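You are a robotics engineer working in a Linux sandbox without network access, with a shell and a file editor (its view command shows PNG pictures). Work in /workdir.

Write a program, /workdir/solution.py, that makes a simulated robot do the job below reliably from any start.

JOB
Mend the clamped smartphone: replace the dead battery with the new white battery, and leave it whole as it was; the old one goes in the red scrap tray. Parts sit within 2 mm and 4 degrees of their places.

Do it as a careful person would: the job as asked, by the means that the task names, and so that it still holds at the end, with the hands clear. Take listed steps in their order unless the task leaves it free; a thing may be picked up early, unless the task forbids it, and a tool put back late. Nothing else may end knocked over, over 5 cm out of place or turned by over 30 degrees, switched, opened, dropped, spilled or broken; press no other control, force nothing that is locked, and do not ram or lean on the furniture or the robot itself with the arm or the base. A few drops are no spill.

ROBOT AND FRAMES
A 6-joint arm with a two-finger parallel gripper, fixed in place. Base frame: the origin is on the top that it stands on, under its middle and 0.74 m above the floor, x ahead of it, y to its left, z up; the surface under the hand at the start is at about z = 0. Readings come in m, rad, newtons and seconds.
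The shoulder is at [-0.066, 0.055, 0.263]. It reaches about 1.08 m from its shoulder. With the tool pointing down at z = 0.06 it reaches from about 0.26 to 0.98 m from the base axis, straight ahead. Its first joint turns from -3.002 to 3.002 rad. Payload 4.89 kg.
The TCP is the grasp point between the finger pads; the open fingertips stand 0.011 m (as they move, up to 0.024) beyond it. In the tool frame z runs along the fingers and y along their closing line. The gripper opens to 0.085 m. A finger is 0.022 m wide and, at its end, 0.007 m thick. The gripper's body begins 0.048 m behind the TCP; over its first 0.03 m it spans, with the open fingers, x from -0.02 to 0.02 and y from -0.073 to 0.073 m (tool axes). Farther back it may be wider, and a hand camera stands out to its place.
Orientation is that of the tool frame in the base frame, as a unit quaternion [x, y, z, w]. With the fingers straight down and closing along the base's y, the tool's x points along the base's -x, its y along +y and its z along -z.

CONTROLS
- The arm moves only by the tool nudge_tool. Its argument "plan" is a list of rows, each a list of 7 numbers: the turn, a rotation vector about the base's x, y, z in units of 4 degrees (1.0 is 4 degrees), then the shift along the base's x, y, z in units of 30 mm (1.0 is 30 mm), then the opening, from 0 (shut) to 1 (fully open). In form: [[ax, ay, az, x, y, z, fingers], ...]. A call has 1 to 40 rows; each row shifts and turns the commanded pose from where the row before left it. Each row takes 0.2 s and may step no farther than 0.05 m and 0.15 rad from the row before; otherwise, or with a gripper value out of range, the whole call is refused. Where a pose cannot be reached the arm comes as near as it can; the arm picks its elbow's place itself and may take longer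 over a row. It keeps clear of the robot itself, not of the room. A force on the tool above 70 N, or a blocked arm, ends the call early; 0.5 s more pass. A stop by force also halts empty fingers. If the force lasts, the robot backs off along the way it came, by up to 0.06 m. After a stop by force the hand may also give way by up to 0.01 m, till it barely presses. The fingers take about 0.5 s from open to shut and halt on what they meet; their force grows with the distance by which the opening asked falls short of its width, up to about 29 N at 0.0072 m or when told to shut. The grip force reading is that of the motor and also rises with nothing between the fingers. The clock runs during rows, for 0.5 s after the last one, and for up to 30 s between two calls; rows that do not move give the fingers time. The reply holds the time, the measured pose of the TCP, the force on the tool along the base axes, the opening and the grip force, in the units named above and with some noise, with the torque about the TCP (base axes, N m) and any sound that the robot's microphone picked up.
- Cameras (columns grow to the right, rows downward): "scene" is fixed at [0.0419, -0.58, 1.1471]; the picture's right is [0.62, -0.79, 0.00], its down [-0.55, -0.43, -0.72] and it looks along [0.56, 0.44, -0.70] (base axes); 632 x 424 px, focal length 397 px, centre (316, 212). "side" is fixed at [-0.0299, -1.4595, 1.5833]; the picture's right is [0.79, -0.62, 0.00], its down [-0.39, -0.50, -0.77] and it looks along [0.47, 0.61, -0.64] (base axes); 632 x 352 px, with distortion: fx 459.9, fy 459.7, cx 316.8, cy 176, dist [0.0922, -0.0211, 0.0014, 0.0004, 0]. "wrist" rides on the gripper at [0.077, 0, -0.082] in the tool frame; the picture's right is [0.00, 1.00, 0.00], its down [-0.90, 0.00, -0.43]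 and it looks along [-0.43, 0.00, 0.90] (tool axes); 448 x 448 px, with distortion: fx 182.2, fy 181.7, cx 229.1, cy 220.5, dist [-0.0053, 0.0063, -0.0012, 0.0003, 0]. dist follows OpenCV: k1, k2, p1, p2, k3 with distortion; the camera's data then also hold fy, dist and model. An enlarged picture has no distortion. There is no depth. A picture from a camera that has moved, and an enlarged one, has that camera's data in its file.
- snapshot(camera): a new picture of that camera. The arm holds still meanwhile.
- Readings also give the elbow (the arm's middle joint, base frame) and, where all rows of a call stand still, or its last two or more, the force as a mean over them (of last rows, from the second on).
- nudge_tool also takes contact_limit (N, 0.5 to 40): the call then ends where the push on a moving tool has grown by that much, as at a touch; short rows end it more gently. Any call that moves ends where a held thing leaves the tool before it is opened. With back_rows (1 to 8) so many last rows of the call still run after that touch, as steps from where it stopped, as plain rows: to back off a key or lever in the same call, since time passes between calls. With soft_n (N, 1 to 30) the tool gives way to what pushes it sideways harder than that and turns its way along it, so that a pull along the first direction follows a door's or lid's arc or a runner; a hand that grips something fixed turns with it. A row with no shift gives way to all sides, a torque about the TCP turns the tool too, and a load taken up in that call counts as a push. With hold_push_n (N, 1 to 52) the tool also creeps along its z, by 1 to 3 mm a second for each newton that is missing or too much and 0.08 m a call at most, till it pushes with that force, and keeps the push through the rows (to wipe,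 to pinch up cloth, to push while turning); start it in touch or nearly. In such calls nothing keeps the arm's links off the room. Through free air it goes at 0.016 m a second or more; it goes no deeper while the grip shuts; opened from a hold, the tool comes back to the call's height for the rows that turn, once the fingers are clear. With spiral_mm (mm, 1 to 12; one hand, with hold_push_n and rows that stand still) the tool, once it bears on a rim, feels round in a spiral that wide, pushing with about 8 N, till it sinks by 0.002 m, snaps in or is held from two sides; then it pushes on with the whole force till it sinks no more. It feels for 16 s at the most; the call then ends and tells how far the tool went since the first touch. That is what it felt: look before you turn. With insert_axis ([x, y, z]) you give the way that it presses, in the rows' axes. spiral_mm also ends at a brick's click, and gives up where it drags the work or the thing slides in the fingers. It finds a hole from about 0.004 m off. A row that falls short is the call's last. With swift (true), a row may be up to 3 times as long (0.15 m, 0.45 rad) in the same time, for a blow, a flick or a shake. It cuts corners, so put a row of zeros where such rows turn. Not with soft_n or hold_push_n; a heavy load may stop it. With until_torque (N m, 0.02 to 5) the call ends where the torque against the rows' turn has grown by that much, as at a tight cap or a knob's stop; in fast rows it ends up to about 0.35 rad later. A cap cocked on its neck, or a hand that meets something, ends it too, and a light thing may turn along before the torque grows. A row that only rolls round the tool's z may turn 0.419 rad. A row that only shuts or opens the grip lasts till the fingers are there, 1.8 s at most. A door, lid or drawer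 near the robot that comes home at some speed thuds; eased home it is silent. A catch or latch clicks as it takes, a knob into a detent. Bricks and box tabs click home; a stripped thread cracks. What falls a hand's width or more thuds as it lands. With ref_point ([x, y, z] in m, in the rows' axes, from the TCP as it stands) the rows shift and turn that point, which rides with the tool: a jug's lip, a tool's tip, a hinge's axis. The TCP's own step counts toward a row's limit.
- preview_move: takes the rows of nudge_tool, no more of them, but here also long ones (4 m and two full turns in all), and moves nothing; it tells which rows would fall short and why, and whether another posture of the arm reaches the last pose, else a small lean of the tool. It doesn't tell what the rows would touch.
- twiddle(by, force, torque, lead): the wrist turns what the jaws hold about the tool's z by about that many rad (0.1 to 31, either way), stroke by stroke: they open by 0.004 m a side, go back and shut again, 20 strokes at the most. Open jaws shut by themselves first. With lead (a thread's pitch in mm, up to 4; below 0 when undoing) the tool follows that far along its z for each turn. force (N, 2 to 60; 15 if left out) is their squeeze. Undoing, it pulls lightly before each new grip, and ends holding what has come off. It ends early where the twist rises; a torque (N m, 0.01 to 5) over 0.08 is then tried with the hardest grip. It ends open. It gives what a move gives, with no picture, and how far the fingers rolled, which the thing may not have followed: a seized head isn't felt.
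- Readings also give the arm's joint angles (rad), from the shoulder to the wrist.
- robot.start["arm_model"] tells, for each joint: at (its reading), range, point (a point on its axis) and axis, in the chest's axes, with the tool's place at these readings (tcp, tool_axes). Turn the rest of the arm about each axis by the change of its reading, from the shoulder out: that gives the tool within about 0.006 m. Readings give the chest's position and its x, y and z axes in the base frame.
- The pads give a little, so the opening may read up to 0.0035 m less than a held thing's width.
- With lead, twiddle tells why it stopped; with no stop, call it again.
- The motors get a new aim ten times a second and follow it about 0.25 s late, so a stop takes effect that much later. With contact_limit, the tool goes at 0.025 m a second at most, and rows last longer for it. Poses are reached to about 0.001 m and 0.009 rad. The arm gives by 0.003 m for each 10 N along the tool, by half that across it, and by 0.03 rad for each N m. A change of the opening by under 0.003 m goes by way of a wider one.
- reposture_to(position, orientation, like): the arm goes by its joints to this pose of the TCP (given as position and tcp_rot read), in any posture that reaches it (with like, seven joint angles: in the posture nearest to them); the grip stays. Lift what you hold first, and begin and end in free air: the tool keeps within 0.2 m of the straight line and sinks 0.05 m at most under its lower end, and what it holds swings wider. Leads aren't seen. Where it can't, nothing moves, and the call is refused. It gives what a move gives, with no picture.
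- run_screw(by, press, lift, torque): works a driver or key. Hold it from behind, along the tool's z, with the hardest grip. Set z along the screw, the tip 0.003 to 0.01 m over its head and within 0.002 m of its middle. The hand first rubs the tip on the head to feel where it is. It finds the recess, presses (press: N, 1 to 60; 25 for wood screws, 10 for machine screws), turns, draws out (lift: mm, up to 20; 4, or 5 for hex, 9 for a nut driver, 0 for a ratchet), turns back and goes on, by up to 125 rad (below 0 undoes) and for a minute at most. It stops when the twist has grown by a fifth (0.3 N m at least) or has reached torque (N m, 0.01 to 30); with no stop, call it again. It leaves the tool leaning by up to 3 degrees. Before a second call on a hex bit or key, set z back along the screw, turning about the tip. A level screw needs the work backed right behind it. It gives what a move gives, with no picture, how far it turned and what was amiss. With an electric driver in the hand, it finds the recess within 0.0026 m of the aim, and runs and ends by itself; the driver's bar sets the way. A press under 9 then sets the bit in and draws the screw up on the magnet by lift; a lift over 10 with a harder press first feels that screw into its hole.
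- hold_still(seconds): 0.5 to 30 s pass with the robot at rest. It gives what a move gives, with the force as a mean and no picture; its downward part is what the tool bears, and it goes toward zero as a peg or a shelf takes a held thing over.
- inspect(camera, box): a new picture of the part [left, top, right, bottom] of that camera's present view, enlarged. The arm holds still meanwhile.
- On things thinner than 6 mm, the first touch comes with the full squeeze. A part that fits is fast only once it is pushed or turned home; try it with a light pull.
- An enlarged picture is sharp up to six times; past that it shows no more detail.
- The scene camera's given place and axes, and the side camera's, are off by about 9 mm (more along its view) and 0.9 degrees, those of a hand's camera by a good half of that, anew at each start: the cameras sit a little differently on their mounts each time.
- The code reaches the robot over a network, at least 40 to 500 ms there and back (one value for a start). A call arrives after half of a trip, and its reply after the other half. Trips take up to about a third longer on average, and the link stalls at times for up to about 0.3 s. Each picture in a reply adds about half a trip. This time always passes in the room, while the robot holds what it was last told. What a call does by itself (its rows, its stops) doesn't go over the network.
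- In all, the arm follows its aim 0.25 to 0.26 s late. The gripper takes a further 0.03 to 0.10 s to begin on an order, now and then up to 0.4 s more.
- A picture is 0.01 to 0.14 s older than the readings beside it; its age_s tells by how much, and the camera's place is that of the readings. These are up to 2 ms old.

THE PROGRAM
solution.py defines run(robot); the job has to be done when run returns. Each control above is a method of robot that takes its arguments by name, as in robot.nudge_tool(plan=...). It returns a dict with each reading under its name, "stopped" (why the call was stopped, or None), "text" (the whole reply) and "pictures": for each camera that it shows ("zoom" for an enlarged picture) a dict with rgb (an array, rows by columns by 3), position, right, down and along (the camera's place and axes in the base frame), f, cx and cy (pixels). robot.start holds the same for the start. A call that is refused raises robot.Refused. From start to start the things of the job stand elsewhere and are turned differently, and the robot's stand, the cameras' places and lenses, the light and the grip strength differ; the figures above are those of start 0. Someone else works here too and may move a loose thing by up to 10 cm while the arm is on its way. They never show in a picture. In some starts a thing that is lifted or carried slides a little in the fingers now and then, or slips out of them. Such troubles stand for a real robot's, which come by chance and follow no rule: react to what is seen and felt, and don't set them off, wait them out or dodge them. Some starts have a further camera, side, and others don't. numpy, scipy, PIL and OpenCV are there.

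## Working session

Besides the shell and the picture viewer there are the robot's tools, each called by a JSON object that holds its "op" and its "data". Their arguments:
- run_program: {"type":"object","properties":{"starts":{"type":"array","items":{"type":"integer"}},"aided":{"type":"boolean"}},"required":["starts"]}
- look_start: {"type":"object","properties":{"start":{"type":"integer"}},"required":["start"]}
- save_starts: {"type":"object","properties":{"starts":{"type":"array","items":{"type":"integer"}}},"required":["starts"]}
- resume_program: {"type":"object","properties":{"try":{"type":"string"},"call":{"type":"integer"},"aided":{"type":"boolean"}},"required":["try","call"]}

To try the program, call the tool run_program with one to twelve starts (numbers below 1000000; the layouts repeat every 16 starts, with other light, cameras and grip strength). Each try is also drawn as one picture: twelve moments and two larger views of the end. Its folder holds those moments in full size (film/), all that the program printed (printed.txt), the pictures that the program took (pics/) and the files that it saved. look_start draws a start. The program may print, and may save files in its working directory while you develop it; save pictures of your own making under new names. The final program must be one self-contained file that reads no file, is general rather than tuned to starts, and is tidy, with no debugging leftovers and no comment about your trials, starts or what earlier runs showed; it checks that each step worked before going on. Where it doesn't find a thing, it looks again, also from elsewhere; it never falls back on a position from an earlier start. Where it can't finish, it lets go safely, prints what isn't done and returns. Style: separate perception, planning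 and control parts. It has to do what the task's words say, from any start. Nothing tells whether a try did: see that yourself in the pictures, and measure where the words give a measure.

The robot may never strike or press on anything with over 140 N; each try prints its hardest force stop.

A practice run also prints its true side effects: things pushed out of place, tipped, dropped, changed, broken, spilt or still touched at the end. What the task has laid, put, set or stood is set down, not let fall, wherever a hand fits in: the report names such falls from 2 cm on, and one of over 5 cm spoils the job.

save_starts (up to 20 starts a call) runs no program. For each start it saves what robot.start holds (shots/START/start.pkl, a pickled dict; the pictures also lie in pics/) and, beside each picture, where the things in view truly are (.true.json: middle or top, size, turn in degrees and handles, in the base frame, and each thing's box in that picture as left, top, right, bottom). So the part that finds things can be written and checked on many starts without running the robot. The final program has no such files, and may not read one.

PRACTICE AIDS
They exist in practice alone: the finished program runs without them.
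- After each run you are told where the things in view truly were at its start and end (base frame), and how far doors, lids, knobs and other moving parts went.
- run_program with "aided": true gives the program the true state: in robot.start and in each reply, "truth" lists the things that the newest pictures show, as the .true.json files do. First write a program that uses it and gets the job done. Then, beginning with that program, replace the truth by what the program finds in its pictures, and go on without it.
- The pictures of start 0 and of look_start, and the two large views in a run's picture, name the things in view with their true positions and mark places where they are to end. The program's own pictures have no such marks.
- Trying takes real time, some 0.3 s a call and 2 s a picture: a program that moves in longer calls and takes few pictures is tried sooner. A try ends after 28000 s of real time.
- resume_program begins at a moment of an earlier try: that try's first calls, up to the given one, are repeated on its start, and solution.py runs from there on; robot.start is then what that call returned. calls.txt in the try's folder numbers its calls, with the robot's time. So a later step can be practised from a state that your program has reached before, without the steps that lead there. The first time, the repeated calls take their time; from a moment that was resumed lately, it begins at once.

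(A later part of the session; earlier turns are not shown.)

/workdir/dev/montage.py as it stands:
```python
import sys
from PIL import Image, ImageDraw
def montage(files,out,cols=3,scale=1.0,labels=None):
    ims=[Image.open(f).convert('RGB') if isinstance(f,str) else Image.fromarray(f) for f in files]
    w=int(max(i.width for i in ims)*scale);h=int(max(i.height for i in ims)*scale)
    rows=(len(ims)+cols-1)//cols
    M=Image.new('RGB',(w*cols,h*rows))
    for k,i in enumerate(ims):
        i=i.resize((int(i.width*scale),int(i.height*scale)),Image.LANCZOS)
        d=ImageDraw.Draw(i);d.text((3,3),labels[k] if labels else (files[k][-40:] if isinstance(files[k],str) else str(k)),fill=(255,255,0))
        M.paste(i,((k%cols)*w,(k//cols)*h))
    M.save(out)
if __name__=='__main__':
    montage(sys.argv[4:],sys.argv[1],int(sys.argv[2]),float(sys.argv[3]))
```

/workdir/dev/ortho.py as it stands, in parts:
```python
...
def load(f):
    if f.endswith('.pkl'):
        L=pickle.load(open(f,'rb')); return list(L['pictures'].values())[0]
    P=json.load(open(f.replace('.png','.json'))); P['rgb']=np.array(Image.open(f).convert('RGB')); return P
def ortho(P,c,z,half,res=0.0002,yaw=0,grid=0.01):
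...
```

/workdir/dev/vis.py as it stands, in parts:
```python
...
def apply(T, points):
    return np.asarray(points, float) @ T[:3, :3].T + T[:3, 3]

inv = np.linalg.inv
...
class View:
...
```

{"op": "run_program", "data": {"starts": [1], "aided": true}}

```text
start 1: the program ran to its end; ended at 57 s after 55 calls; force stops 0; side effects: none; picture: runs/013_start1/film.png
truly, at the start (base frame, m): white battery middle [0.555, 0.198, 0.017], turned 34.0 degrees; camera cover plate middle [0.404, 0.228, 0.032], turned 0.0 degrees; green back cover middle [0.404, 0.18, 0.036], turned 0.0 degrees; red scrap tray top [0.703, 0.288, 0.003], turned -2.0 degrees; leaflet middle [0.336, 0.409, 0.133], turned 8.0 degrees; amber tape roll middle [-0.016, 0.475, 0.01], turned 0.0 degrees
truly, at the end (base frame, m): white battery middle [0.555, 0.198, 0.017], turned 34.0 degrees; camera cover plate middle [0.404, 0.228, 0.032], turned 0.0 degrees; green back cover middle [0.404, 0.18, 0.036], turned 0.0 degrees; red scrap tray top [0.703, 0.288, 0.003], turned -2.0 degrees; battery rest middle [0.559, 0.193, 0.007], turned 34.0 degrees; leaflet middle [0.336, 0.409, 0.133], turned 8.0 degrees; red scrap tray middle [0.703, 0.288, 0.012], turned -2.0 degrees
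 1.3] [0.134, 0.155, 0.0, 2.464, 2.621, 1.571, -1.433] [-0.706, 0.708, -0.001, 0.001]
[400.9 180.  100. ] [-0.8  1.4  1.3] [0.134, 0.155, 0.0, 2.464, 2.621, 1.571, -1.433] [-0.706, 0.708, -0.001, 0.001]
[401.2 180.  100. ] [-0.1  2.   1.2] [0.136, 0.157, 0.0, 2.461, 2.62, 1.571, -1.431] [-0.706, 0.708, -0.001, 0.001]
[401.5 180.  100. ] [-0.   1.5  1.4] [0.134, 0.157, 0.0, 2.461, 2.62, 1.571, -1.435] [-0.706, 0.708, -0.001, 0.001]
[401.8 180.  100. ] [-0.3  1.5  1.3] [0.134, 0.157, 0.0, 2.461, 2.62, 1.571, -1.435] [-0.706, 0.708, -0.001, 0.001]
[401.5 180.  100. ] [-0.   1.5  1.3] [0.134, 0.157, 0.0, 2.461, 2.62, 1.571, -1.435] [-0.706, 0.708, -0.001, 0.001]
[401.2 180.  100. ] [0.3 1.5 1.3] [0.134, 0.157, 0.0, 2.461, 2.62, 1.571, -1.435] [-0.706, 0.708, -0.001, 0.001]
[400.9 180.  100. ] [0.6 1.5 1.3] [0.134, 0.157, 0.0, 2.461, 2.62, 1.571, -1.435] [-0.706, 0.708, -0.001, 0.001]
[400.6 180.  100. ] [0.1 0.6 1.3] [0.133, 0.155, 0.0, 2.464, 2.621, 1.571, -1.436] [-0.706, 0.708, -0.001, 0.001]
[400.3 180.  100. ] [-0.1  1.4  1.1] [0.134, 0.155, 0.0, 2.464, 2.621, 1.571, -1.433] [-0.706, 0.708, -0.001, 0.001]
[400. 180. 100.] [0.3 1.4 1.1] [0.134, 0.155, 0.0, 2.464, 2.621, 1.571, -1.433] [-0.706, 0.708, -0.001, 0.001]
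[400.  180.3 100. ] [0.3 1.1 1.1] [0.134, 0.155, 0.0, 2.464, 2.621, 1.571, -1.433] [-0.706, 0.708, -0.001, 0.001]
[400.  180.6 100. ] [0.3 0.8 1.1] [0.134, 0.155, 0.0, 2.464, 2.621, 1.571, -1.433] [-0.706, 0.708, -0.001, 0.001]
[400.  180.9 100. ] [0.3 0.5 1.1] [0.134, 0.155, 0.0, 2.464, 2.621, 1.571, -1.433] [-0.706, 0.708, -0.001, 0.001]
[400.  181.2 100. ] [-0.5  1.   1. ] [0.136, 0.155, 0.0, 2.466, 2.621, 1.571, -1.431] [-0.706, 0.708, -0.001, 0.001]
[400.  181.5 100. ] [0.2 1.  1.2] [0.138, 0.157, 0.0, 2.463, 2.621, 1.571, -1.429] [-0.706, 0.708, -0.001, 0.001]
[400.  181.5  99. ] [0.  1.3 1.1] [0.138, 0.161, 0.0, 2.464, 2.625, 1.571, -1.429] [-0.706, 0.708, -0.001, 0.001]
[400.  181.5  98. ] [-0.3  1.8  1.3] [0.14, 0.162, 0.0, 2.464, 2.628, 1.571, -1.428] [-0.706, 0.708, -0.001, 0.001]
[400.  181.5  97. ] [-0.2  1.7  0.8] [0.14, 0.168, 0.0, 2.466, 2.634, 1.571, -1.428] [-0.706, 0.708, -0.001, 0.001]
[400.  181.5  96. ] [-0.3  1.6  0.8] [0.14, 0.171, 0.0, 2.466, 2.639, 1.571, -1.428] [-0.706, 0.708, -0.001, 0.001]
[400.  181.5  95. ] [-0.3  1.7  0.7] [0.14, 0.175, 0.0, 2.468, 2.642, 1.571, -1.428] [-0.706, 0.708, -0.001, 0.001]
[400.  181.5  94. ] [0.5 1.  0.7] [0.138, 0.178, 0.0, 2.468, 2.646, 1.571, -1.429] [-0.706, 0.708, -0.001, 0.001]
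```

```bash
cd /workdir/dev; cat > t2.py <<'E'
import pickle
from ba import *
log=pickle.load(open('/workdir/runs/013_start1/log.pkl','rb'))
Nr=np.array([[0,-0.9027,-0.4303],[1,0,0],[0,-0.4303,0.9027]])
for tag,p,Rc,L0,L,P in log:
    C=np.column_stack([P['right'],P['down'],P['along']]); Rt=Rotation.from_matrix(C@Nr.T)
    Rq=Rotation.from_quat(L['tcp_rot'])
    print(tag,'cmd err',(np.array(L['position'])-p)*1000,'settle',(np.array(L['position'])-L0['position'])*1000,'base off',(P['position']-np.array(L['position'])-Rt.apply([0.077,0,-0.0817]))*1000,'rot',np.degrees((Rt*Rq.inv()).as_rotvec()).round(2))
E
python3 t2.py; cat ../runs/013_start1/printed.txt
```

```text
start cmd err [-0.1  0.1  0. ] settle [-0.1  0.1  0. ] base off [ 1.279  1.202 -2.913] rot [ 0.02  0.08 -0.09]
up cmd err [-0.5  1.1  0.4] settle [ 0.1  0.1 -0.2] base off [ 1.383  0.961 -3.01 ] rot [ 0.01  0.08 -0.12]
a cmd err [ 0.   1.8 -1.6] settle [-0.6  1.1 -0.1] base off [ 1.201  0.76  -2.993] rot [ 0.02  0.07 -0.12]
b cmd err [ 1.2  0.4 -3.1] settle [ 0.  -0.1 -0.3] base off [ 1.501  0.862 -2.693] rot [ 0.02  0.07 -0.13]
b cmd err [-0.9  0.6  0.4] settle [0. 0. 0.] base off [-0.194  2.481 -2.834] rot [-0.05  0.03 -0.04]
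b cmd err [-0.7  0.   0.5] settle [0. 0. 0.] base off [-1.101  1.839 -2.614] rot [ 0.06  0.08 -0.1 ]
b cmd err [-0.1 -1.1  0.7] settle [-0.3  0.1  0.2] base off [ 0.063  2.239 -2.669] rot [ 0.02  0.05 -0.13]
b cmd err [-0.2  0.2  0.8] settle [0. 0. 0.] base off [ 1.355  0.842 -2.848] rot [ 0.02  0.08 -0.1 ]
b cmd err [-0.3  0.   2. ] settle [ 0.4 -0.2  0. ] base off [ 0.28   2.583 -2.621] rot [ 0.06 -0.02 -0.1 ]
b cmd err [-0.1  1.5  1.7] settle [0.  0.1 0. ] base off [ 1.348  1.313 -2.936] rot [ 0.09  0.02 -0.13]
c cmd err [0.1 1.4 1.3] settle [ 0.1 -0.1  0. ] base off [ 0.069  2.383 -2.721] rot [ 0.06  0.12 -0.07]
[400.3 180.  100. ] [-0.2  1.4  1.3] [0.134, 0.155, 0.0, 2.464, 2.621, 1.571, -1.433] [-0.706, 0.708, -0.001, 0.001]
[400.6 180.  100. ] [-0.5  1.4  1.3] [0.134, 0.155, 0.0, 2.464, 2.621, 1.571, -1.433] [-0.706, 0.708, -0.001, 0.001]
[400.9 180.  100. ] [-0.8  1.4  1.3] [0.134, 0.155, 0.0, 2.464, 2.621, 1.571, -1.433] [-0.706, 0.708, -0.001, 0.001]
[401.2 180.  100. ] [-0.1  2.   1.2] [0.136, 0.157, 0.0, 2.461, 2.62, 1.571, -1.431] [-0.706, 0.708, -0.001, 0.001]
[401.5 180.  100. ] [-0.   1.5  1.4] [0.134, 0.157, 0.0, 2.461, 2.62, 1.571, -1.435] [-0.706, 0.708, -0.001, 0.001]
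[401.8 180.  100. ] [-0.3  1.5  1.3] [0.134, 0.157, 0.0, 2.461, 2.62, 1.571, -1.435] [-0.706, 0.708, -0.001, 0.001]
[401.5 180.  100. ] [-0.   1.5  1.3] [0.134, 0.157, 0.0, 2.461, 2.62, 1.571, -1.435] [-0.706, 0.708, -0.001, 0.001]
[401.2 180.  100. ] [0.3 1.5 1.3] [0.134, 0.157, 0.0, 2.461, 2.62, 1.571, -1.435] [-0.706, 0.708, -0.001, 0.001]
[400.9 180.  100. ] [0.6 1.5 1.3] [0.134, 0.157, 0.0, 2.461, 2.62, 1.571, -1.435] [-0.706, 0.708, -0.001, 0.001]
[400.6 180.  100. ] [0.1 0.6 1.3] [0.133, 0.155, 0.0, 2.464, 2.621, 1.571, -1.436] [-0.706, 0.708, -0.001, 0.001]
[400.3 180.  100. ] [-0.1  1.4  1.1] [0.134, 0.155, 0.0, 2.464, 2.621, 1.571, -1.433] [-0.706, 0.708, -0.001, 0.001]
[400. 180. 100.] [0.3 1.4 1.1] [0.134, 0.155, 0.0, 2.464, 2.621, 1.571, -1.433] [-0.706, 0.708, -0.001, 0.001]
[400.  180.3 100. ] [0.3 1.1 1.1] [0.134, 0.155, 0.0, 2.464, 2.621, 1.571, -1.433] [-0.706, 0.708, -0.001, 0.001]
[400.  180.6 100. ] [0.3 0.8 1.1] [0.134, 0.155, 0.0, 2.464, 2.621, 1.571, -1.433] [-0.706, 0.708, -0.001, 0.001]
[400.  180.9 100. ] [0.3 0.5 1.1] [0.134, 0.155, 0.0, 2.464, 2.621, 1.571, -1.433] [-0.706, 0.708, -0.001, 0.001]
[400.  181.2 100. ] [-0.5  1.   1. ] [0.136, 0.155, 0.0, 2.466, 2.621, 1.571, -1.431] [-0.706, 0.708, -0.001, 0.001]
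[400.  181.5 100. ] [0.2 1.  1.2] [0.138, 0.157, 0.0, 2.463, 2.621, 1.571, -1.429] [-0.706, 0.708, -0.001, 0.001]
[400.  181.5  99. ] [0.  1.3 1.1] [0.138, 0.161, 0.0, 2.464, 2.625, 1.571, -1.429] [-0.706, 0.708, -0.001, 0.001]
[400.  181.5  98. ] [-0.3  1.8  1.3] [0.14, 0.162, 0.0, 2.464, 2.628, 1.571, -1.428] [-0.706, 0.708, -0.001, 0.001]
[400.  181.5  97. ] [-0.2  1.7  0.8] [0.14, 0.168, 0.0, 2.466, 2.634, 1.571, -1.428] [-0.706, 0.708, -0.001, 0.001]
[400.  181.5  96. ] [-0.3  1.6  0.8] [0.14, 0.171, 0.0, 2.466, 2.639, 1.571, -1.428] [-0.706, 0.708, -0.001, 0.001]
[400.  181.5  95. ] [-0.3  1.7  0.7] [0.14, 0.175, 0.0, 2.468, 2.642, 1.571, -1.428] [-0.706, 0.708, -0.001, 0.001]
[400.  181.5  94. ] [0.5 1.  0.7] [0.138, 0.178, 0.0, 2.468, 2.646, 1.571, -1.429] [-0.706, 0.708, -0.001, 0.001]
```

```bash
cd /workdir/dev; cat > t3.py <<'E'
import pickle
from ba import *
import ortho as O
from montage import montage
mount,_,T_,M_=pickle.load(open('/workdir/dev/ba3.pkl','rb'))
def cal(f):
    P=load(f); v=View(P,mount); P=dict(P); P['position']=v.camera[:3,3]; P['right'],P['down'],P['along']=v.camera[:3,:3].T; return P
def avg(fs,c,z,half,res):
    return np.mean([O.ortho(cal(f),c,z,half,res) for f in fs],0).astype(np.uint8)
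c=T_['A'][:2,3]
fs=[R+f'A{i}.pkl' for i in (0,3,6)]
montage([avg(fs,c,z,(0.058,0.115),0.0003) for z in (0.006,0.008,0.022)]+[avg(['/workdir/runs/007_start0/o2.pkl'],c,0.030,(0.045,0.085),0.00022)],'/workdir/dev/m1.png',4)
E
python3 t3.py
```

```text
(no output)
```

View /workdir/dev/m1.png

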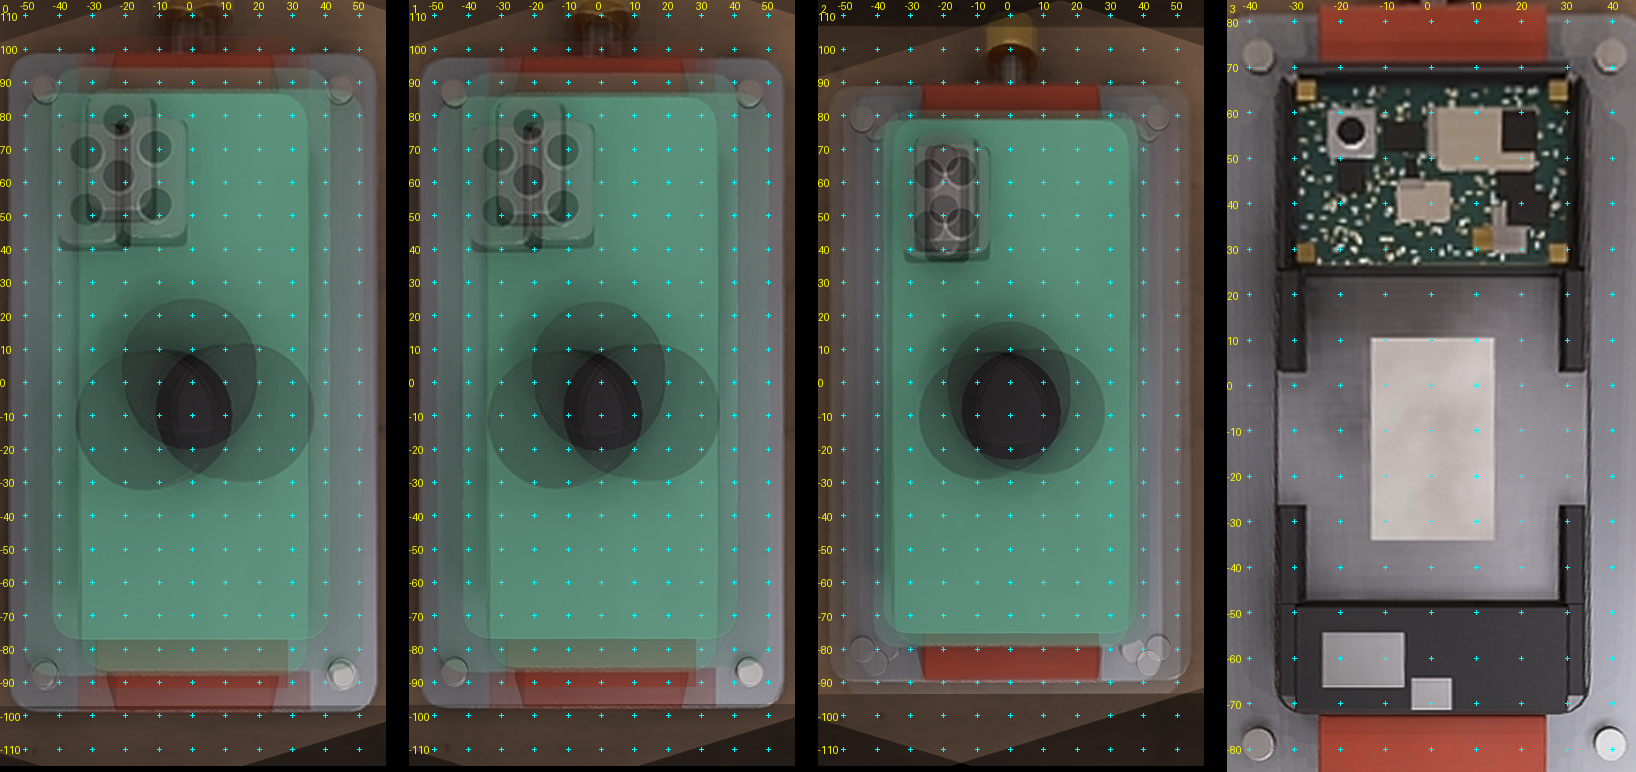

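```bash
cd /workdir; ls; ls runs; wc -l dev/*.py solution.py; cat dev/base.py; cat dev/vis.py
```

```text
dev
pics
runs
shots
solution.py
start0
002_start1
003_start0
004_start0
005_start0
006_start0
007_start0
008_start0
009_start0
010_start0
011_start0
012_start0
013_start1
   75 dev/ba.py
   13 dev/ba2.py
   11 dev/ba3.py
   63 dev/base.py
   18 dev/e1.py
   35 dev/e10.py
   14 dev/e11.py
   24 dev/e2.py
   25 dev/e3.py
   16 dev/e4.py
   36 dev/e5.py
   43 dev/e6.py
   32 dev/e7.py
   23 dev/e8.py
   34 dev/e9.py
   26 dev/kin.py
   14 dev/montage.py
   23 dev/ortho.py
   19 dev/t1.py
    8 dev/t2.py
   12 dev/t3.py
  125 dev/vis.py
   77 solution.py
  766 total
import numpy as np, pickle, json
from scipy.spatial.transform import Rotation as Rot
from PIL import Image
def down(yaw_deg, pitch_deg=0):
    return Rot.from_euler('z',yaw_deg,degrees=True)*Rot.from_euler('y',pitch_deg,degrees=True)*Rot.from_quat([0,1,0,0])
class Arm:
    def __init__(s,robot):
        s.r=robot; s.last=robot.start; s.p=np.array(robot.start['position'],float); s.R=Rot.from_quat(robot.start['tcp_rot']); s.g=min(1,robot.start['opening']/0.085)
    def sync(s):
        s.p=np.array(s.last['position'],float); s.R=Rot.from_quat(s.last['tcp_rot'])
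    def go(s,p=None,R=None,g=None,step=0.04,astep=0.13,hold=0,say=True,**kw):
        p=s.p if p is None else np.array(p,float); R=s.R if R is None else R
        if g is not None: s.g=g
        d=p-s.p; rv=(R*s.R.inv()).as_rotvec()
        n=max(1,int(np.ceil(max(np.linalg.norm(d)/step,np.linalg.norm(rv)/astep))))
        rows=[list(rv/n/np.radians(4))+list(d/n/0.03)+[s.g]]*n+[[0]*6+[s.g]]*hold
        rows=[[float(v) for v in r] for r in rows]
        while rows:
            s.last=s.r.nudge_tool(plan=rows[:40],**kw); rows=rows[40:]
            if s.last['stopped']: break
        s.p=p;s.R=R
        L=s.last
        if say: print('go',np.round(p,4),'->',L['position'],L['tcp_rot'],'F',L['force'],'T',L['ft_torque'],'open',L['opening'],L['finger_force'],'stop',L['stopped'],'t',L['time_s'], [l for l in L['text'].split('\n') if 'sound' in l or 'heard' in l])
        if L['stopped']: s.sync()
        return L
    def zoom(s,cam,box,name=None):
        L=s.r.inspect(camera=cam,box=[int(b) for b in box]); P=L['pictures']['zoom']

        if name: pickle.dump(L,open(name+'.pkl','wb'))
        return P
    def snap(s,cam,name=None):
        L=s.r.snapshot(camera=cam)
        if name: pickle.dump(L,open(name+'.pkl','wb'))
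        return L['pictures'][cam]
    def fine(s,p,R=None,n=3,say=True):
        p=np.array(p,float); R=s.R if R is None else R
        L=s.go(p,R,hold=1,say=False)
        for i in range(n):
            e=p-np.array(L['position']); r=R*Rot.from_quat(L['tcp_rot']).inv()
            if say: print('   err',np.round(e*1000,1),np.round(np.degrees(r.as_rotvec()),2))
            if np.abs(e).max()<0.00025 and r.magnitude()<0.002: break
            L=s.go(s.p+e,r*s.R,hold=1,say=False)
        return L
    def by(s,d,**kw): return s.go(s.p+np.array(d,float),**kw)
    def tr(s,*names):
        for t in s.last.get('truth',[]):
            if any(n in t['name'] for n in names) or not names: print('    T',t)
def brief(L):
    t=[l.replace('the force on the tool changed by as much as was asked','touch').split('; the commanded')[0] for l in L['text'].split('\n') if not any(l.startswith(k) for k in ('stops so','time_s','position','tcp_rot','force:','ft_torque','opening','finger_force','joint','elbow','chest'))]
    print('  t',L['time_s'],L['position'],np.round(np.degrees((Rot.from_quat(L['tcp_rot'])*Rot.from_quat([0,1,0,0]).inv()).as_rotvec()),1),'F',L['force'],'T',L['ft_torque'],'o',L['opening'],L['finger_force'],t)
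def look(a,name,c,half,yaw,pitch,dist,g=1,off=(0,0,0)):
    R=down(yaw,pitch); c=np.array(c,float)
    al=R.apply([-0.43,0,0.9027]); cam=c-al*dist
    cam=cam+R.apply([-0.9027,0,-0.43])*dist*0.12
    p=cam-R.apply([0.077,0,-0.082])+off
    L=a.go(p,R,g=g,hold=1,say=False)
    if L['stopped']: brief(L)
    R=Rot.from_quat(L['tcp_rot']); cam=np.array(L['position'])+R.apply([0.077,0,-0.082])
    X=np.array([[c[0]+i*half[0],c[1]+j*half[1],c[2]] for i in(-1,1) for j in(-1,1)])
    d=R.inv().apply(X-cam); z=d@[-0.43,0,0.9027]; u=229+182*d[:,1]/z; v=220+182*(d@[-0.9027,0,-0.43])/z
    m=np.array([u.min()+u.max(),v.min()+v.max()])/2; h=min(223,max(np.ptp(u),np.ptp(v))/2+4); m=np.clip(m,h,448-h)
    a.zoom('wrist',[m[0]-h,m[1]-h,m[0]+h,m[1]+h],name)
VIEWS=[(90,0,0.17),(90,20,0.16),(135,0,0.16),(180,0,0.15),(90,-10,0.2),(45,10,0.15),(0,0,0.15),(0,20,0.15),(60,0,0.14)]
from dataclasses import dataclass, field, replace
import cv2
import numpy as np
from scipy.spatial.transform import Rotation

MM = 0.001

def pose(position=(0, 0, 0), rotation=None):
    T = np.eye(4)
    T[:3, 3] = position
    if rotation is not None:
        T[:3, :3] = rotation
    return T

def turn(rotvec):
    return cv2.Rodrigues(np.asarray(rotvec, float))[0]

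def flat_pose(position, yaw):
    return pose(position, turn([0, 0, yaw]))

def twist(v):
    return pose(v[:3], turn(v[3:]))

def apply(T, points):
    return np.asarray(points, float) @ T[:3, :3].T + T[:3, 3]

inv = np.linalg.inv

BRIGHT, DARK = (0.58, 0.58, 0.58), (-0.58, -0.58, -0.58)
GREEN, RED = (-0.8, 0.8, 0.0), (0.8, -0.8, 0.0)

@dataclass(frozen=True)
class Shape:
    x: float
    y: float
    width: float
    length: float
    radius: float
    z: float
    depth: float
    colour: tuple
    contrast: tuple = None
    sides: str = "lrtb"

    def outline(self, spacing):
        a, b, r = self.width / 2 - self.radius, self.length / 2 - self.radius, self.radius
        points, normals = [], []
        for k, side in enumerate("rtlb"):
            n = np.array([np.cos(k * np.pi / 2), np.sin(k * np.pi / 2)])
            t = np.array([-n[1], n[0]])
            out, half = (a, b) if k % 2 == 0 else (b, a)
            if side not in self.sides:
                continue
            count = int(2 * half / spacing)
            for s in (np.arange(count) - (count - 1) / 2) * spacing:
                points.append(n * (out + r) + t * s)
                normals.append(n)
            count = int(round(np.pi / 2 * r / spacing))
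            for angle in (np.arange(count) + 0.5) / max(count, 1) * np.pi / 2:
                m = n * np.cos(angle) + t * np.sin(angle)
                points.append(n * out + t * half + m * r)
                normals.append(m)
        return np.array(points) + [self.x, self.y], np.array(normals)

class Edges:
    def __init__(self, shapes, spacing=1.5, counts=None):
        rows = []
        for k, s in enumerate(shapes):
            if s.contrast is None:
                continue
            for p, n in zip(*s.outline(spacing)):
                rows.append([*p, s.z, *n, 0, s.depth, *s.contrast, k])
        rows = np.array(rows)
        self.points, self.normals = rows[:, :3] * MM, rows[:, 3:6]
        self.depth, self.contrast, self.shape = rows[:, 6] * MM, rows[:, 7:10], rows[:, 10].astype(int)

class View:
    def __init__(self, picture, mount=np.eye(4)):
        axes = np.column_stack([picture["right"], picture["down"], picture["along"]])
        self.given = pose(picture["position"], Rotation.from_matrix(axes).as_matrix())
        self.camera = self.given @ mount
        self.rgb = np.asarray(picture["rgb"], np.float32)
        self.f, self.centre = float(picture["f"]), np.array([picture["cx"], picture["cy"]], float)

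    def project(self, points, camera=None):
        camera = self.camera if camera is None else camera
        local = (points - camera[:3, 3]) @ camera[:3, :3]
        return local[..., :2] / np.maximum(local[..., 2:], 1e-3) * self.f + self.centre

    def sample(self, pixels):
        pixels = np.asarray(pixels - OFF, np.float32)
        return cv2.remap(self.rgb, pixels[..., 0], pixels[..., 1], cv2.INTER_CUBIC, borderMode=cv2.BORDER_REPLICATE)
OFF=0.0

def match_edges(view, edges, T, reach):
    eye = apply(inv(T), view.camera[:3, 3])
    facing = np.einsum("ij,ij->i", eye - edges.points, edges.normals) > 0
    keep = ~(facing & (edges.depth > 0))
    world = apply(T, edges.points)
    normals = edges.normals @ T[:3, :3].T
    uv = view.project(world)
    tangent = view.project(world + np.cross(T[:3, 2], normals) * MM) - uv
    across = np.column_stack([tangent[:, 1], -tangent[:, 0]])
    across /= np.linalg.norm(across, axis=1, keepdims=True)
    scale = np.einsum("ij,ij->i", view.project(world + normals * MM) - uv, across)
    across *= np.sign(scale)[:, None]
    scale = np.abs(scale)
    h, w = view.rgb.shape[:2]
    keep &= (uv > 4).all(1) & (uv < [w - 5, h - 5]).all(1)
    span = max(reach * np.median(scale), 2.5)
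    steps = np.arange(-np.ceil(span) - 2, np.ceil(span) + 2.1, 0.5)
    line = uv[:, None] + across[:, None] * steps[:, None]
    profile = sum(view.sample(line + tangent[:, None] * s) for s in (-0.5, -0.25, 0, 0.25, 0.5)) / 5
    level = np.einsum("ijk,ik->ij", profile, edges.contrast).astype(np.float32)
    level = cv2.GaussianBlur(level, (9, 1), 1.4)
    fall = level[:, :-2] - level[:, 2:]
    steps = steps[1:-1]
    peak = (fall[:, 1:-1] >= fall[:, :-2]) & (fall[:, 1:-1] > fall[:, 2:])
    score = np.where(peak, fall[:, 1:-1], 0) * np.exp(-0.5 * (steps[1:-1] / span) ** 2)
    best = score.argmax(1) + 1
    i = np.arange(len(uv))
    a, b, c = fall[i, best - 1], fall[i, best], fall[i, best + 1]
    shift = steps[best] + 0.25 * (a - c) / np.minimum(a - 2 * b + c, -1e-6)
    found = keep & (score.max(1) > 0) & (b > 4)
    return dict(keep=keep,found=found, pixel=uv + across * shift[:, None], across=across, scale=scale, strength=b)
```

```bash
cd /workdir; cat dev/kin.py dev/ortho.py dev/montage.py; cat dev/ba3.py; cat solution.py
```

```text
import numpy as np, pickle
from scipy.spatial.transform import Rotation as Rot
from scipy.optimize import least_squares
class Kin:
    def __init__(s,start):
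        m=start['arm_model']; s.at=np.array(m['at']); s.pt=np.array(m['point'])+np.array(start['chest position']); s.ax=np.array(m['axis']); s.tcp=np.array(m['tcp'])+np.array(start['chest position']); s.R=np.array(m['tool_axes']).T
    def fk(s,q):
        R=np.eye(3); t=np.zeros(3); pts=[]
        for i in range(7):
            pts.append(R@s.pt[i]+t)
            if i==1: R1,t1=None,None
            Ri=Rot.from_rotvec(s.ax[i]*(q[i]-s.at[i])).as_matrix()
            t=t+R@(s.pt[i]-Ri@s.pt[i]); R=R@Ri
            if i==1:
                e=s.pt[3]+s.ax[1]*((s.pt[1]-s.pt[3])@s.ax[1]); top=R@e+t
        return R@s.tcp+t,R@s.R,np.array(pts),top
    def ik(s,p,R,q0):
        def f(q):
            a,b,_,_=s.fk(q); return np.r_[a-p,0.3*Rot.from_matrix(b@R.T).as_rotvec(),q[2]]
        return least_squares(f,q0).x
def ray(P,u,v): 
    d=np.array(P['right'])*(u-P['cx'])/P['f']+np.array(P['down'])*(v-P['cy'])/P['f']+np.array(P['along']); return np.array(P['position']),d
def hit(P,u,v,z): o,d=ray(P,u,v); return o+d*(z-o[2])/d[2]
def proj(P,X):
    X=np.atleast_2d(X)-np.array(P['position']); z=X@np.array(P['along'])
    return np.c_[X@np.array(P['right'])/z*P['f']+P['cx'],X@np.array(P['down'])/z*P['f']+P['cy']]
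import numpy as np, pickle, cv2, json
from PIL import Image, ImageDraw
from kin import proj, hit
def load(f):
    if f.endswith('.pkl'):
        L=pickle.load(open(f,'rb')); return list(L['pictures'].values())[0]
    P=json.load(open(f.replace('.png','.json'))); P['rgb']=np.array(Image.open(f).convert('RGB')); return P
def ortho(P,c,z,half,res=0.0002,yaw=0,grid=0.01):
    nx,ny=int(2*half[0]/res),int(2*half[1]/res)
    xs=(np.arange(nx)-(nx-1)/2)*res; ys=-(np.arange(ny)-(ny-1)/2)*res
    X,Y=np.meshgrid(xs,ys); ca,sa=np.cos(np.radians(yaw)),np.sin(np.radians(yaw))
    W=np.c_[c[0]+ca*X.ravel()-sa*Y.ravel(),c[1]+sa*X.ravel()+ca*Y.ravel(),np.full(X.size,z)]
    uv=proj(P,W).astype(np.float32)
    im=cv2.remap(P['rgb'],uv[:,0].reshape(ny,nx),uv[:,1].reshape(ny,nx),cv2.INTER_CUBIC)
    if grid:
        I=Image.fromarray(im); d=ImageDraw.Draw(I)
        for gx in np.arange(-int(half[0]/grid),int(half[0]/grid)+1):
            u=gx*grid/res+(nx-1)/2; d.text((u-6,0),f'{gx*grid*1000:.0f}',fill=(255,255,0))
            for gy in np.arange(-int(half[1]/grid),int(half[1]/grid)+1):
                v=-gy*grid/res+(ny-1)/2; d.line([u-2,v,u+2,v],fill=(0,255,255)); d.line([u,v-2,u,v+2],fill=(0,255,255))
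                if gx==0: d.text((0,v-5),f'{gy*grid*1000:.0f}',fill=(255,255,0))
        im=np.array(I)
    return im
import sys
from PIL import Image, ImageDraw
def montage(files,out,cols=3,scale=1.0,labels=None):
    ims=[Image.open(f).convert('RGB') if isinstance(f,str) else Image.fromarray(f) for f in files]
    w=int(max(i.width for i in ims)*scale);h=int(max(i.height for i in ims)*scale)
    rows=(len(ims)+cols-1)//cols
    M=Image.new('RGB',(w*cols,h*rows))
    for k,i in enumerate(ims):
        i=i.resize((int(i.width*scale),int(i.height*scale)),Image.LANCZOS)
        d=ImageDraw.Draw(i);d.text((3,3),labels[k] if labels else (files[k][-40:] if isinstance(files[k],str) else str(k)),fill=(255,255,0))
        M.paste(i,((k%cols)*w,(k//cols)*h))
    M.save(out)
if __name__=='__main__':
    montage(sys.argv[4:],sys.argv[1],int(sys.argv[2]),float(sys.argv[3]))
import ba,pickle
from ba import *
ba.mount,_,T_,M_=pickle.load(open('/workdir/dev/ba.pkl','rb')); T.update(T_); M.update(M_)
R2='/workdir/runs/012_start0/'
for k in 'ABDP': V[k]+=[View(load(R2+f'{k if k!="P" else "D"}{i}.pkl')) for i in range(9,17)]
setcam()
for reach in (2,1.5,1,0.7,0.7): sp=run(list(M),reach,geo=True,zfree=True)
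report(sp)
pickle.dump((ba.mount,ba.intr,T,M),open('/workdir/dev/ba3.pkl','wb'))
for reach in (0.7,0.7): sp=run(list(M),reach,geo=True,zfree=True,intrinsics=True)
print('mount',ba.mount[:3,3]*1000,np.degrees(Rotation.from_matrix(ba.mount[:3,:3]).as_rotvec()),'intr',ba.intr,T['A'][:3,3],M['A'][0].width)
import numpy as np, pickle, json
from scipy.spatial.transform import Rotation as Rot
from PIL import Image
def down(yaw_deg, pitch_deg=0):
    return Rot.from_euler('z',yaw_deg,degrees=True)*Rot.from_euler('y',pitch_deg,degrees=True)*Rot.from_quat([0,1,0,0])
class Arm:
    def __init__(s,robot):
        s.r=robot; s.last=robot.start; s.p=np.array(robot.start['position'],float); s.R=Rot.from_quat(robot.start['tcp_rot']); s.g=min(1,robot.start['opening']/0.085)
    def sync(s):
        s.p=np.array(s.last['position'],float); s.R=Rot.from_quat(s.last['tcp_rot'])
    def go(s,p=None,R=None,g=None,step=0.04,astep=0.13,hold=0,say=True,**kw):
        p=s.p if p is None else np.array(p,float); R=s.R if R is None else R
        if g is not None: s.g=g
        d=p-s.p; rv=(R*s.R.inv()).as_rotvec()
        n=max(1,int(np.ceil(max(np.linalg.norm(d)/step,np.linalg.norm(rv)/astep))))
        rows=[list(rv/n/np.radians(4))+list(d/n/0.03)+[s.g]]*n+[[0]*6+[s.g]]*hold
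        rows=[[float(v) for v in r] for r in rows]
        while rows:
            s.last=s.r.nudge_tool(plan=rows[:40],**kw); rows=rows[40:]
            if s.last['stopped']: break
        s.p=p;s.R=R
        L=s.last
        if say: print('go',np.round(p,4),'->',L['position'],L['tcp_rot'],'F',L['force'],'T',L['ft_torque'],'open',L['opening'],L['finger_force'],'stop',L['stopped'],'t',L['time_s'], [l for l in L['text'].split('\n') if 'sound' in l or 'heard' in l])
        if L['stopped']: s.sync()
        return L
    def zoom(s,cam,box,name=None):
        L=s.r.inspect(camera=cam,box=[int(b) for b in box]); P=L['pictures']['zoom']

        if name: pickle.dump(L,open(name+'.pkl','wb'))
        return P
    def snap(s,cam,name=None):
        L=s.r.snapshot(camera=cam)
        if name: pickle.dump(L,open(name+'.pkl','wb'))
        return L['pictures'][cam]
    def fine(s,p,R=None,n=3,say=True):
        p=np.array(p,float); R=s.R if R is None else R
        L=s.go(p,R,hold=1,say=False)
        for i in range(n):
            e=p-np.array(L['position']); r=R*Rot.from_quat(L['tcp_rot']).inv()
            if say: print('   err',np.round(e*1000,1),np.round(np.degrees(r.as_rotvec()),2))
            if np.abs(e).max()<0.00025 and r.magnitude()<0.002: break
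            L=s.go(s.p+e,r*s.R,hold=1,say=False)
        return L
    def by(s,d,**kw): return s.go(s.p+np.array(d,float),**kw)
    def tr(s,*names):
        for t in s.last.get('truth',[]):
            if any(n in t['name'] for n in names) or not names: print('    T',t)
def brief(L):
    t=[l.replace('the force on the tool changed by as much as was asked','touch').split('; the commanded')[0] for l in L['text'].split('\n') if not any(l.startswith(k) for k in ('stops so','time_s','position','tcp_rot','force:','ft_torque','opening','finger_force','joint','elbow','chest'))]
    print('  t',L['time_s'],L['position'],np.round(np.degrees((Rot.from_quat(L['tcp_rot'])*Rot.from_quat([0,1,0,0]).inv()).as_rotvec()),1),'F',L['force'],'T',L['ft_torque'],'o',L['opening'],L['finger_force'],t)
def look(a,name,c,half,yaw,pitch,dist,g=1,off=(0,0,0)):
    R=down(yaw,pitch); c=np.array(c,float)
    al=R.apply([-0.43,0,0.9027]); cam=c-al*dist
    cam=cam+R.apply([-0.9027,0,-0.43])*dist*0.12
    p=cam-R.apply([0.077,0,-0.082])+off
    L=a.go(p,R,g=g,hold=1,say=False)
    if L['stopped']: brief(L)
    R=Rot.from_quat(L['tcp_rot']); cam=np.array(L['position'])+R.apply([0.077,0,-0.082])
    X=np.array([[c[0]+i*half[0],c[1]+j*half[1],c[2]] for i in(-1,1) for j in(-1,1)])
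    d=R.inv().apply(X-cam); z=d@[-0.43,0,0.9027]; u=229+182*d[:,1]/z; v=220+182*(d@[-0.9027,0,-0.43])/z
    m=np.array([u.min()+u.max(),v.min()+v.max()])/2; h=min(223,max(np.ptp(u),np.ptp(v))/2+4); m=np.clip(m,h,448-h)
    a.zoom('wrist',[m[0]-h,m[1]-h,m[0]+h,m[1]+h],name)
VIEWS=[(90,0,0.17),(90,20,0.16),(135,0,0.16),(180,0,0.15),(90,-10,0.2),(45,10,0.15),(0,0,0.15),(0,20,0.15),(60,0,0.14)]
def run(robot):
    a=Arm(robot); log=[]
    def rec(tag):
        L0=a.last; L=robot.hold_still(seconds=0.5); P=robot.inspect(camera='wrist',box=[100,100,300,300])['pictures']['zoom']
        log.append((tag,a.p.copy(),a.R.as_matrix(),{k:v for k,v in L0.items() if k!='pictures'},L,{k:v for k,v in P.items() if k!='rgb'}))
    rec('start')
    a.by([0,0,0.06],say=False); rec('up')
    a.go([0.50,0.20,0.30],say=False); rec('a')
    for p,y in (([0.48,0.18,0.15],0),([0.48,0.18,0.15],90),([0.48,0.18,0.15],150),([0.65,0.1,0.12],90),([0.65,0.1,0.12],0),([0.40,0.18,0.10],90),([0.40,0.18,0.10],30)):
        a.go(p,down(y),say=False); rec('b')
    a.go([0.40,0.18,0.10],down(90),say=False); rec('c')
    for d in [(0.0003,0,0)]*6+[(-0.0003,0,0)]*6+[(0,0.0003,0)]*5+[(0,0,-0.001)]*6:
        a.by(d,say=False); L=a.last; print(np.round(a.p*1000,1),np.round((np.array(L['position'])-a.p)*1000,1),L['joint angles'],L['tcp_rot'])
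    pickle.dump(log,open('log.pkl','wb'))
```

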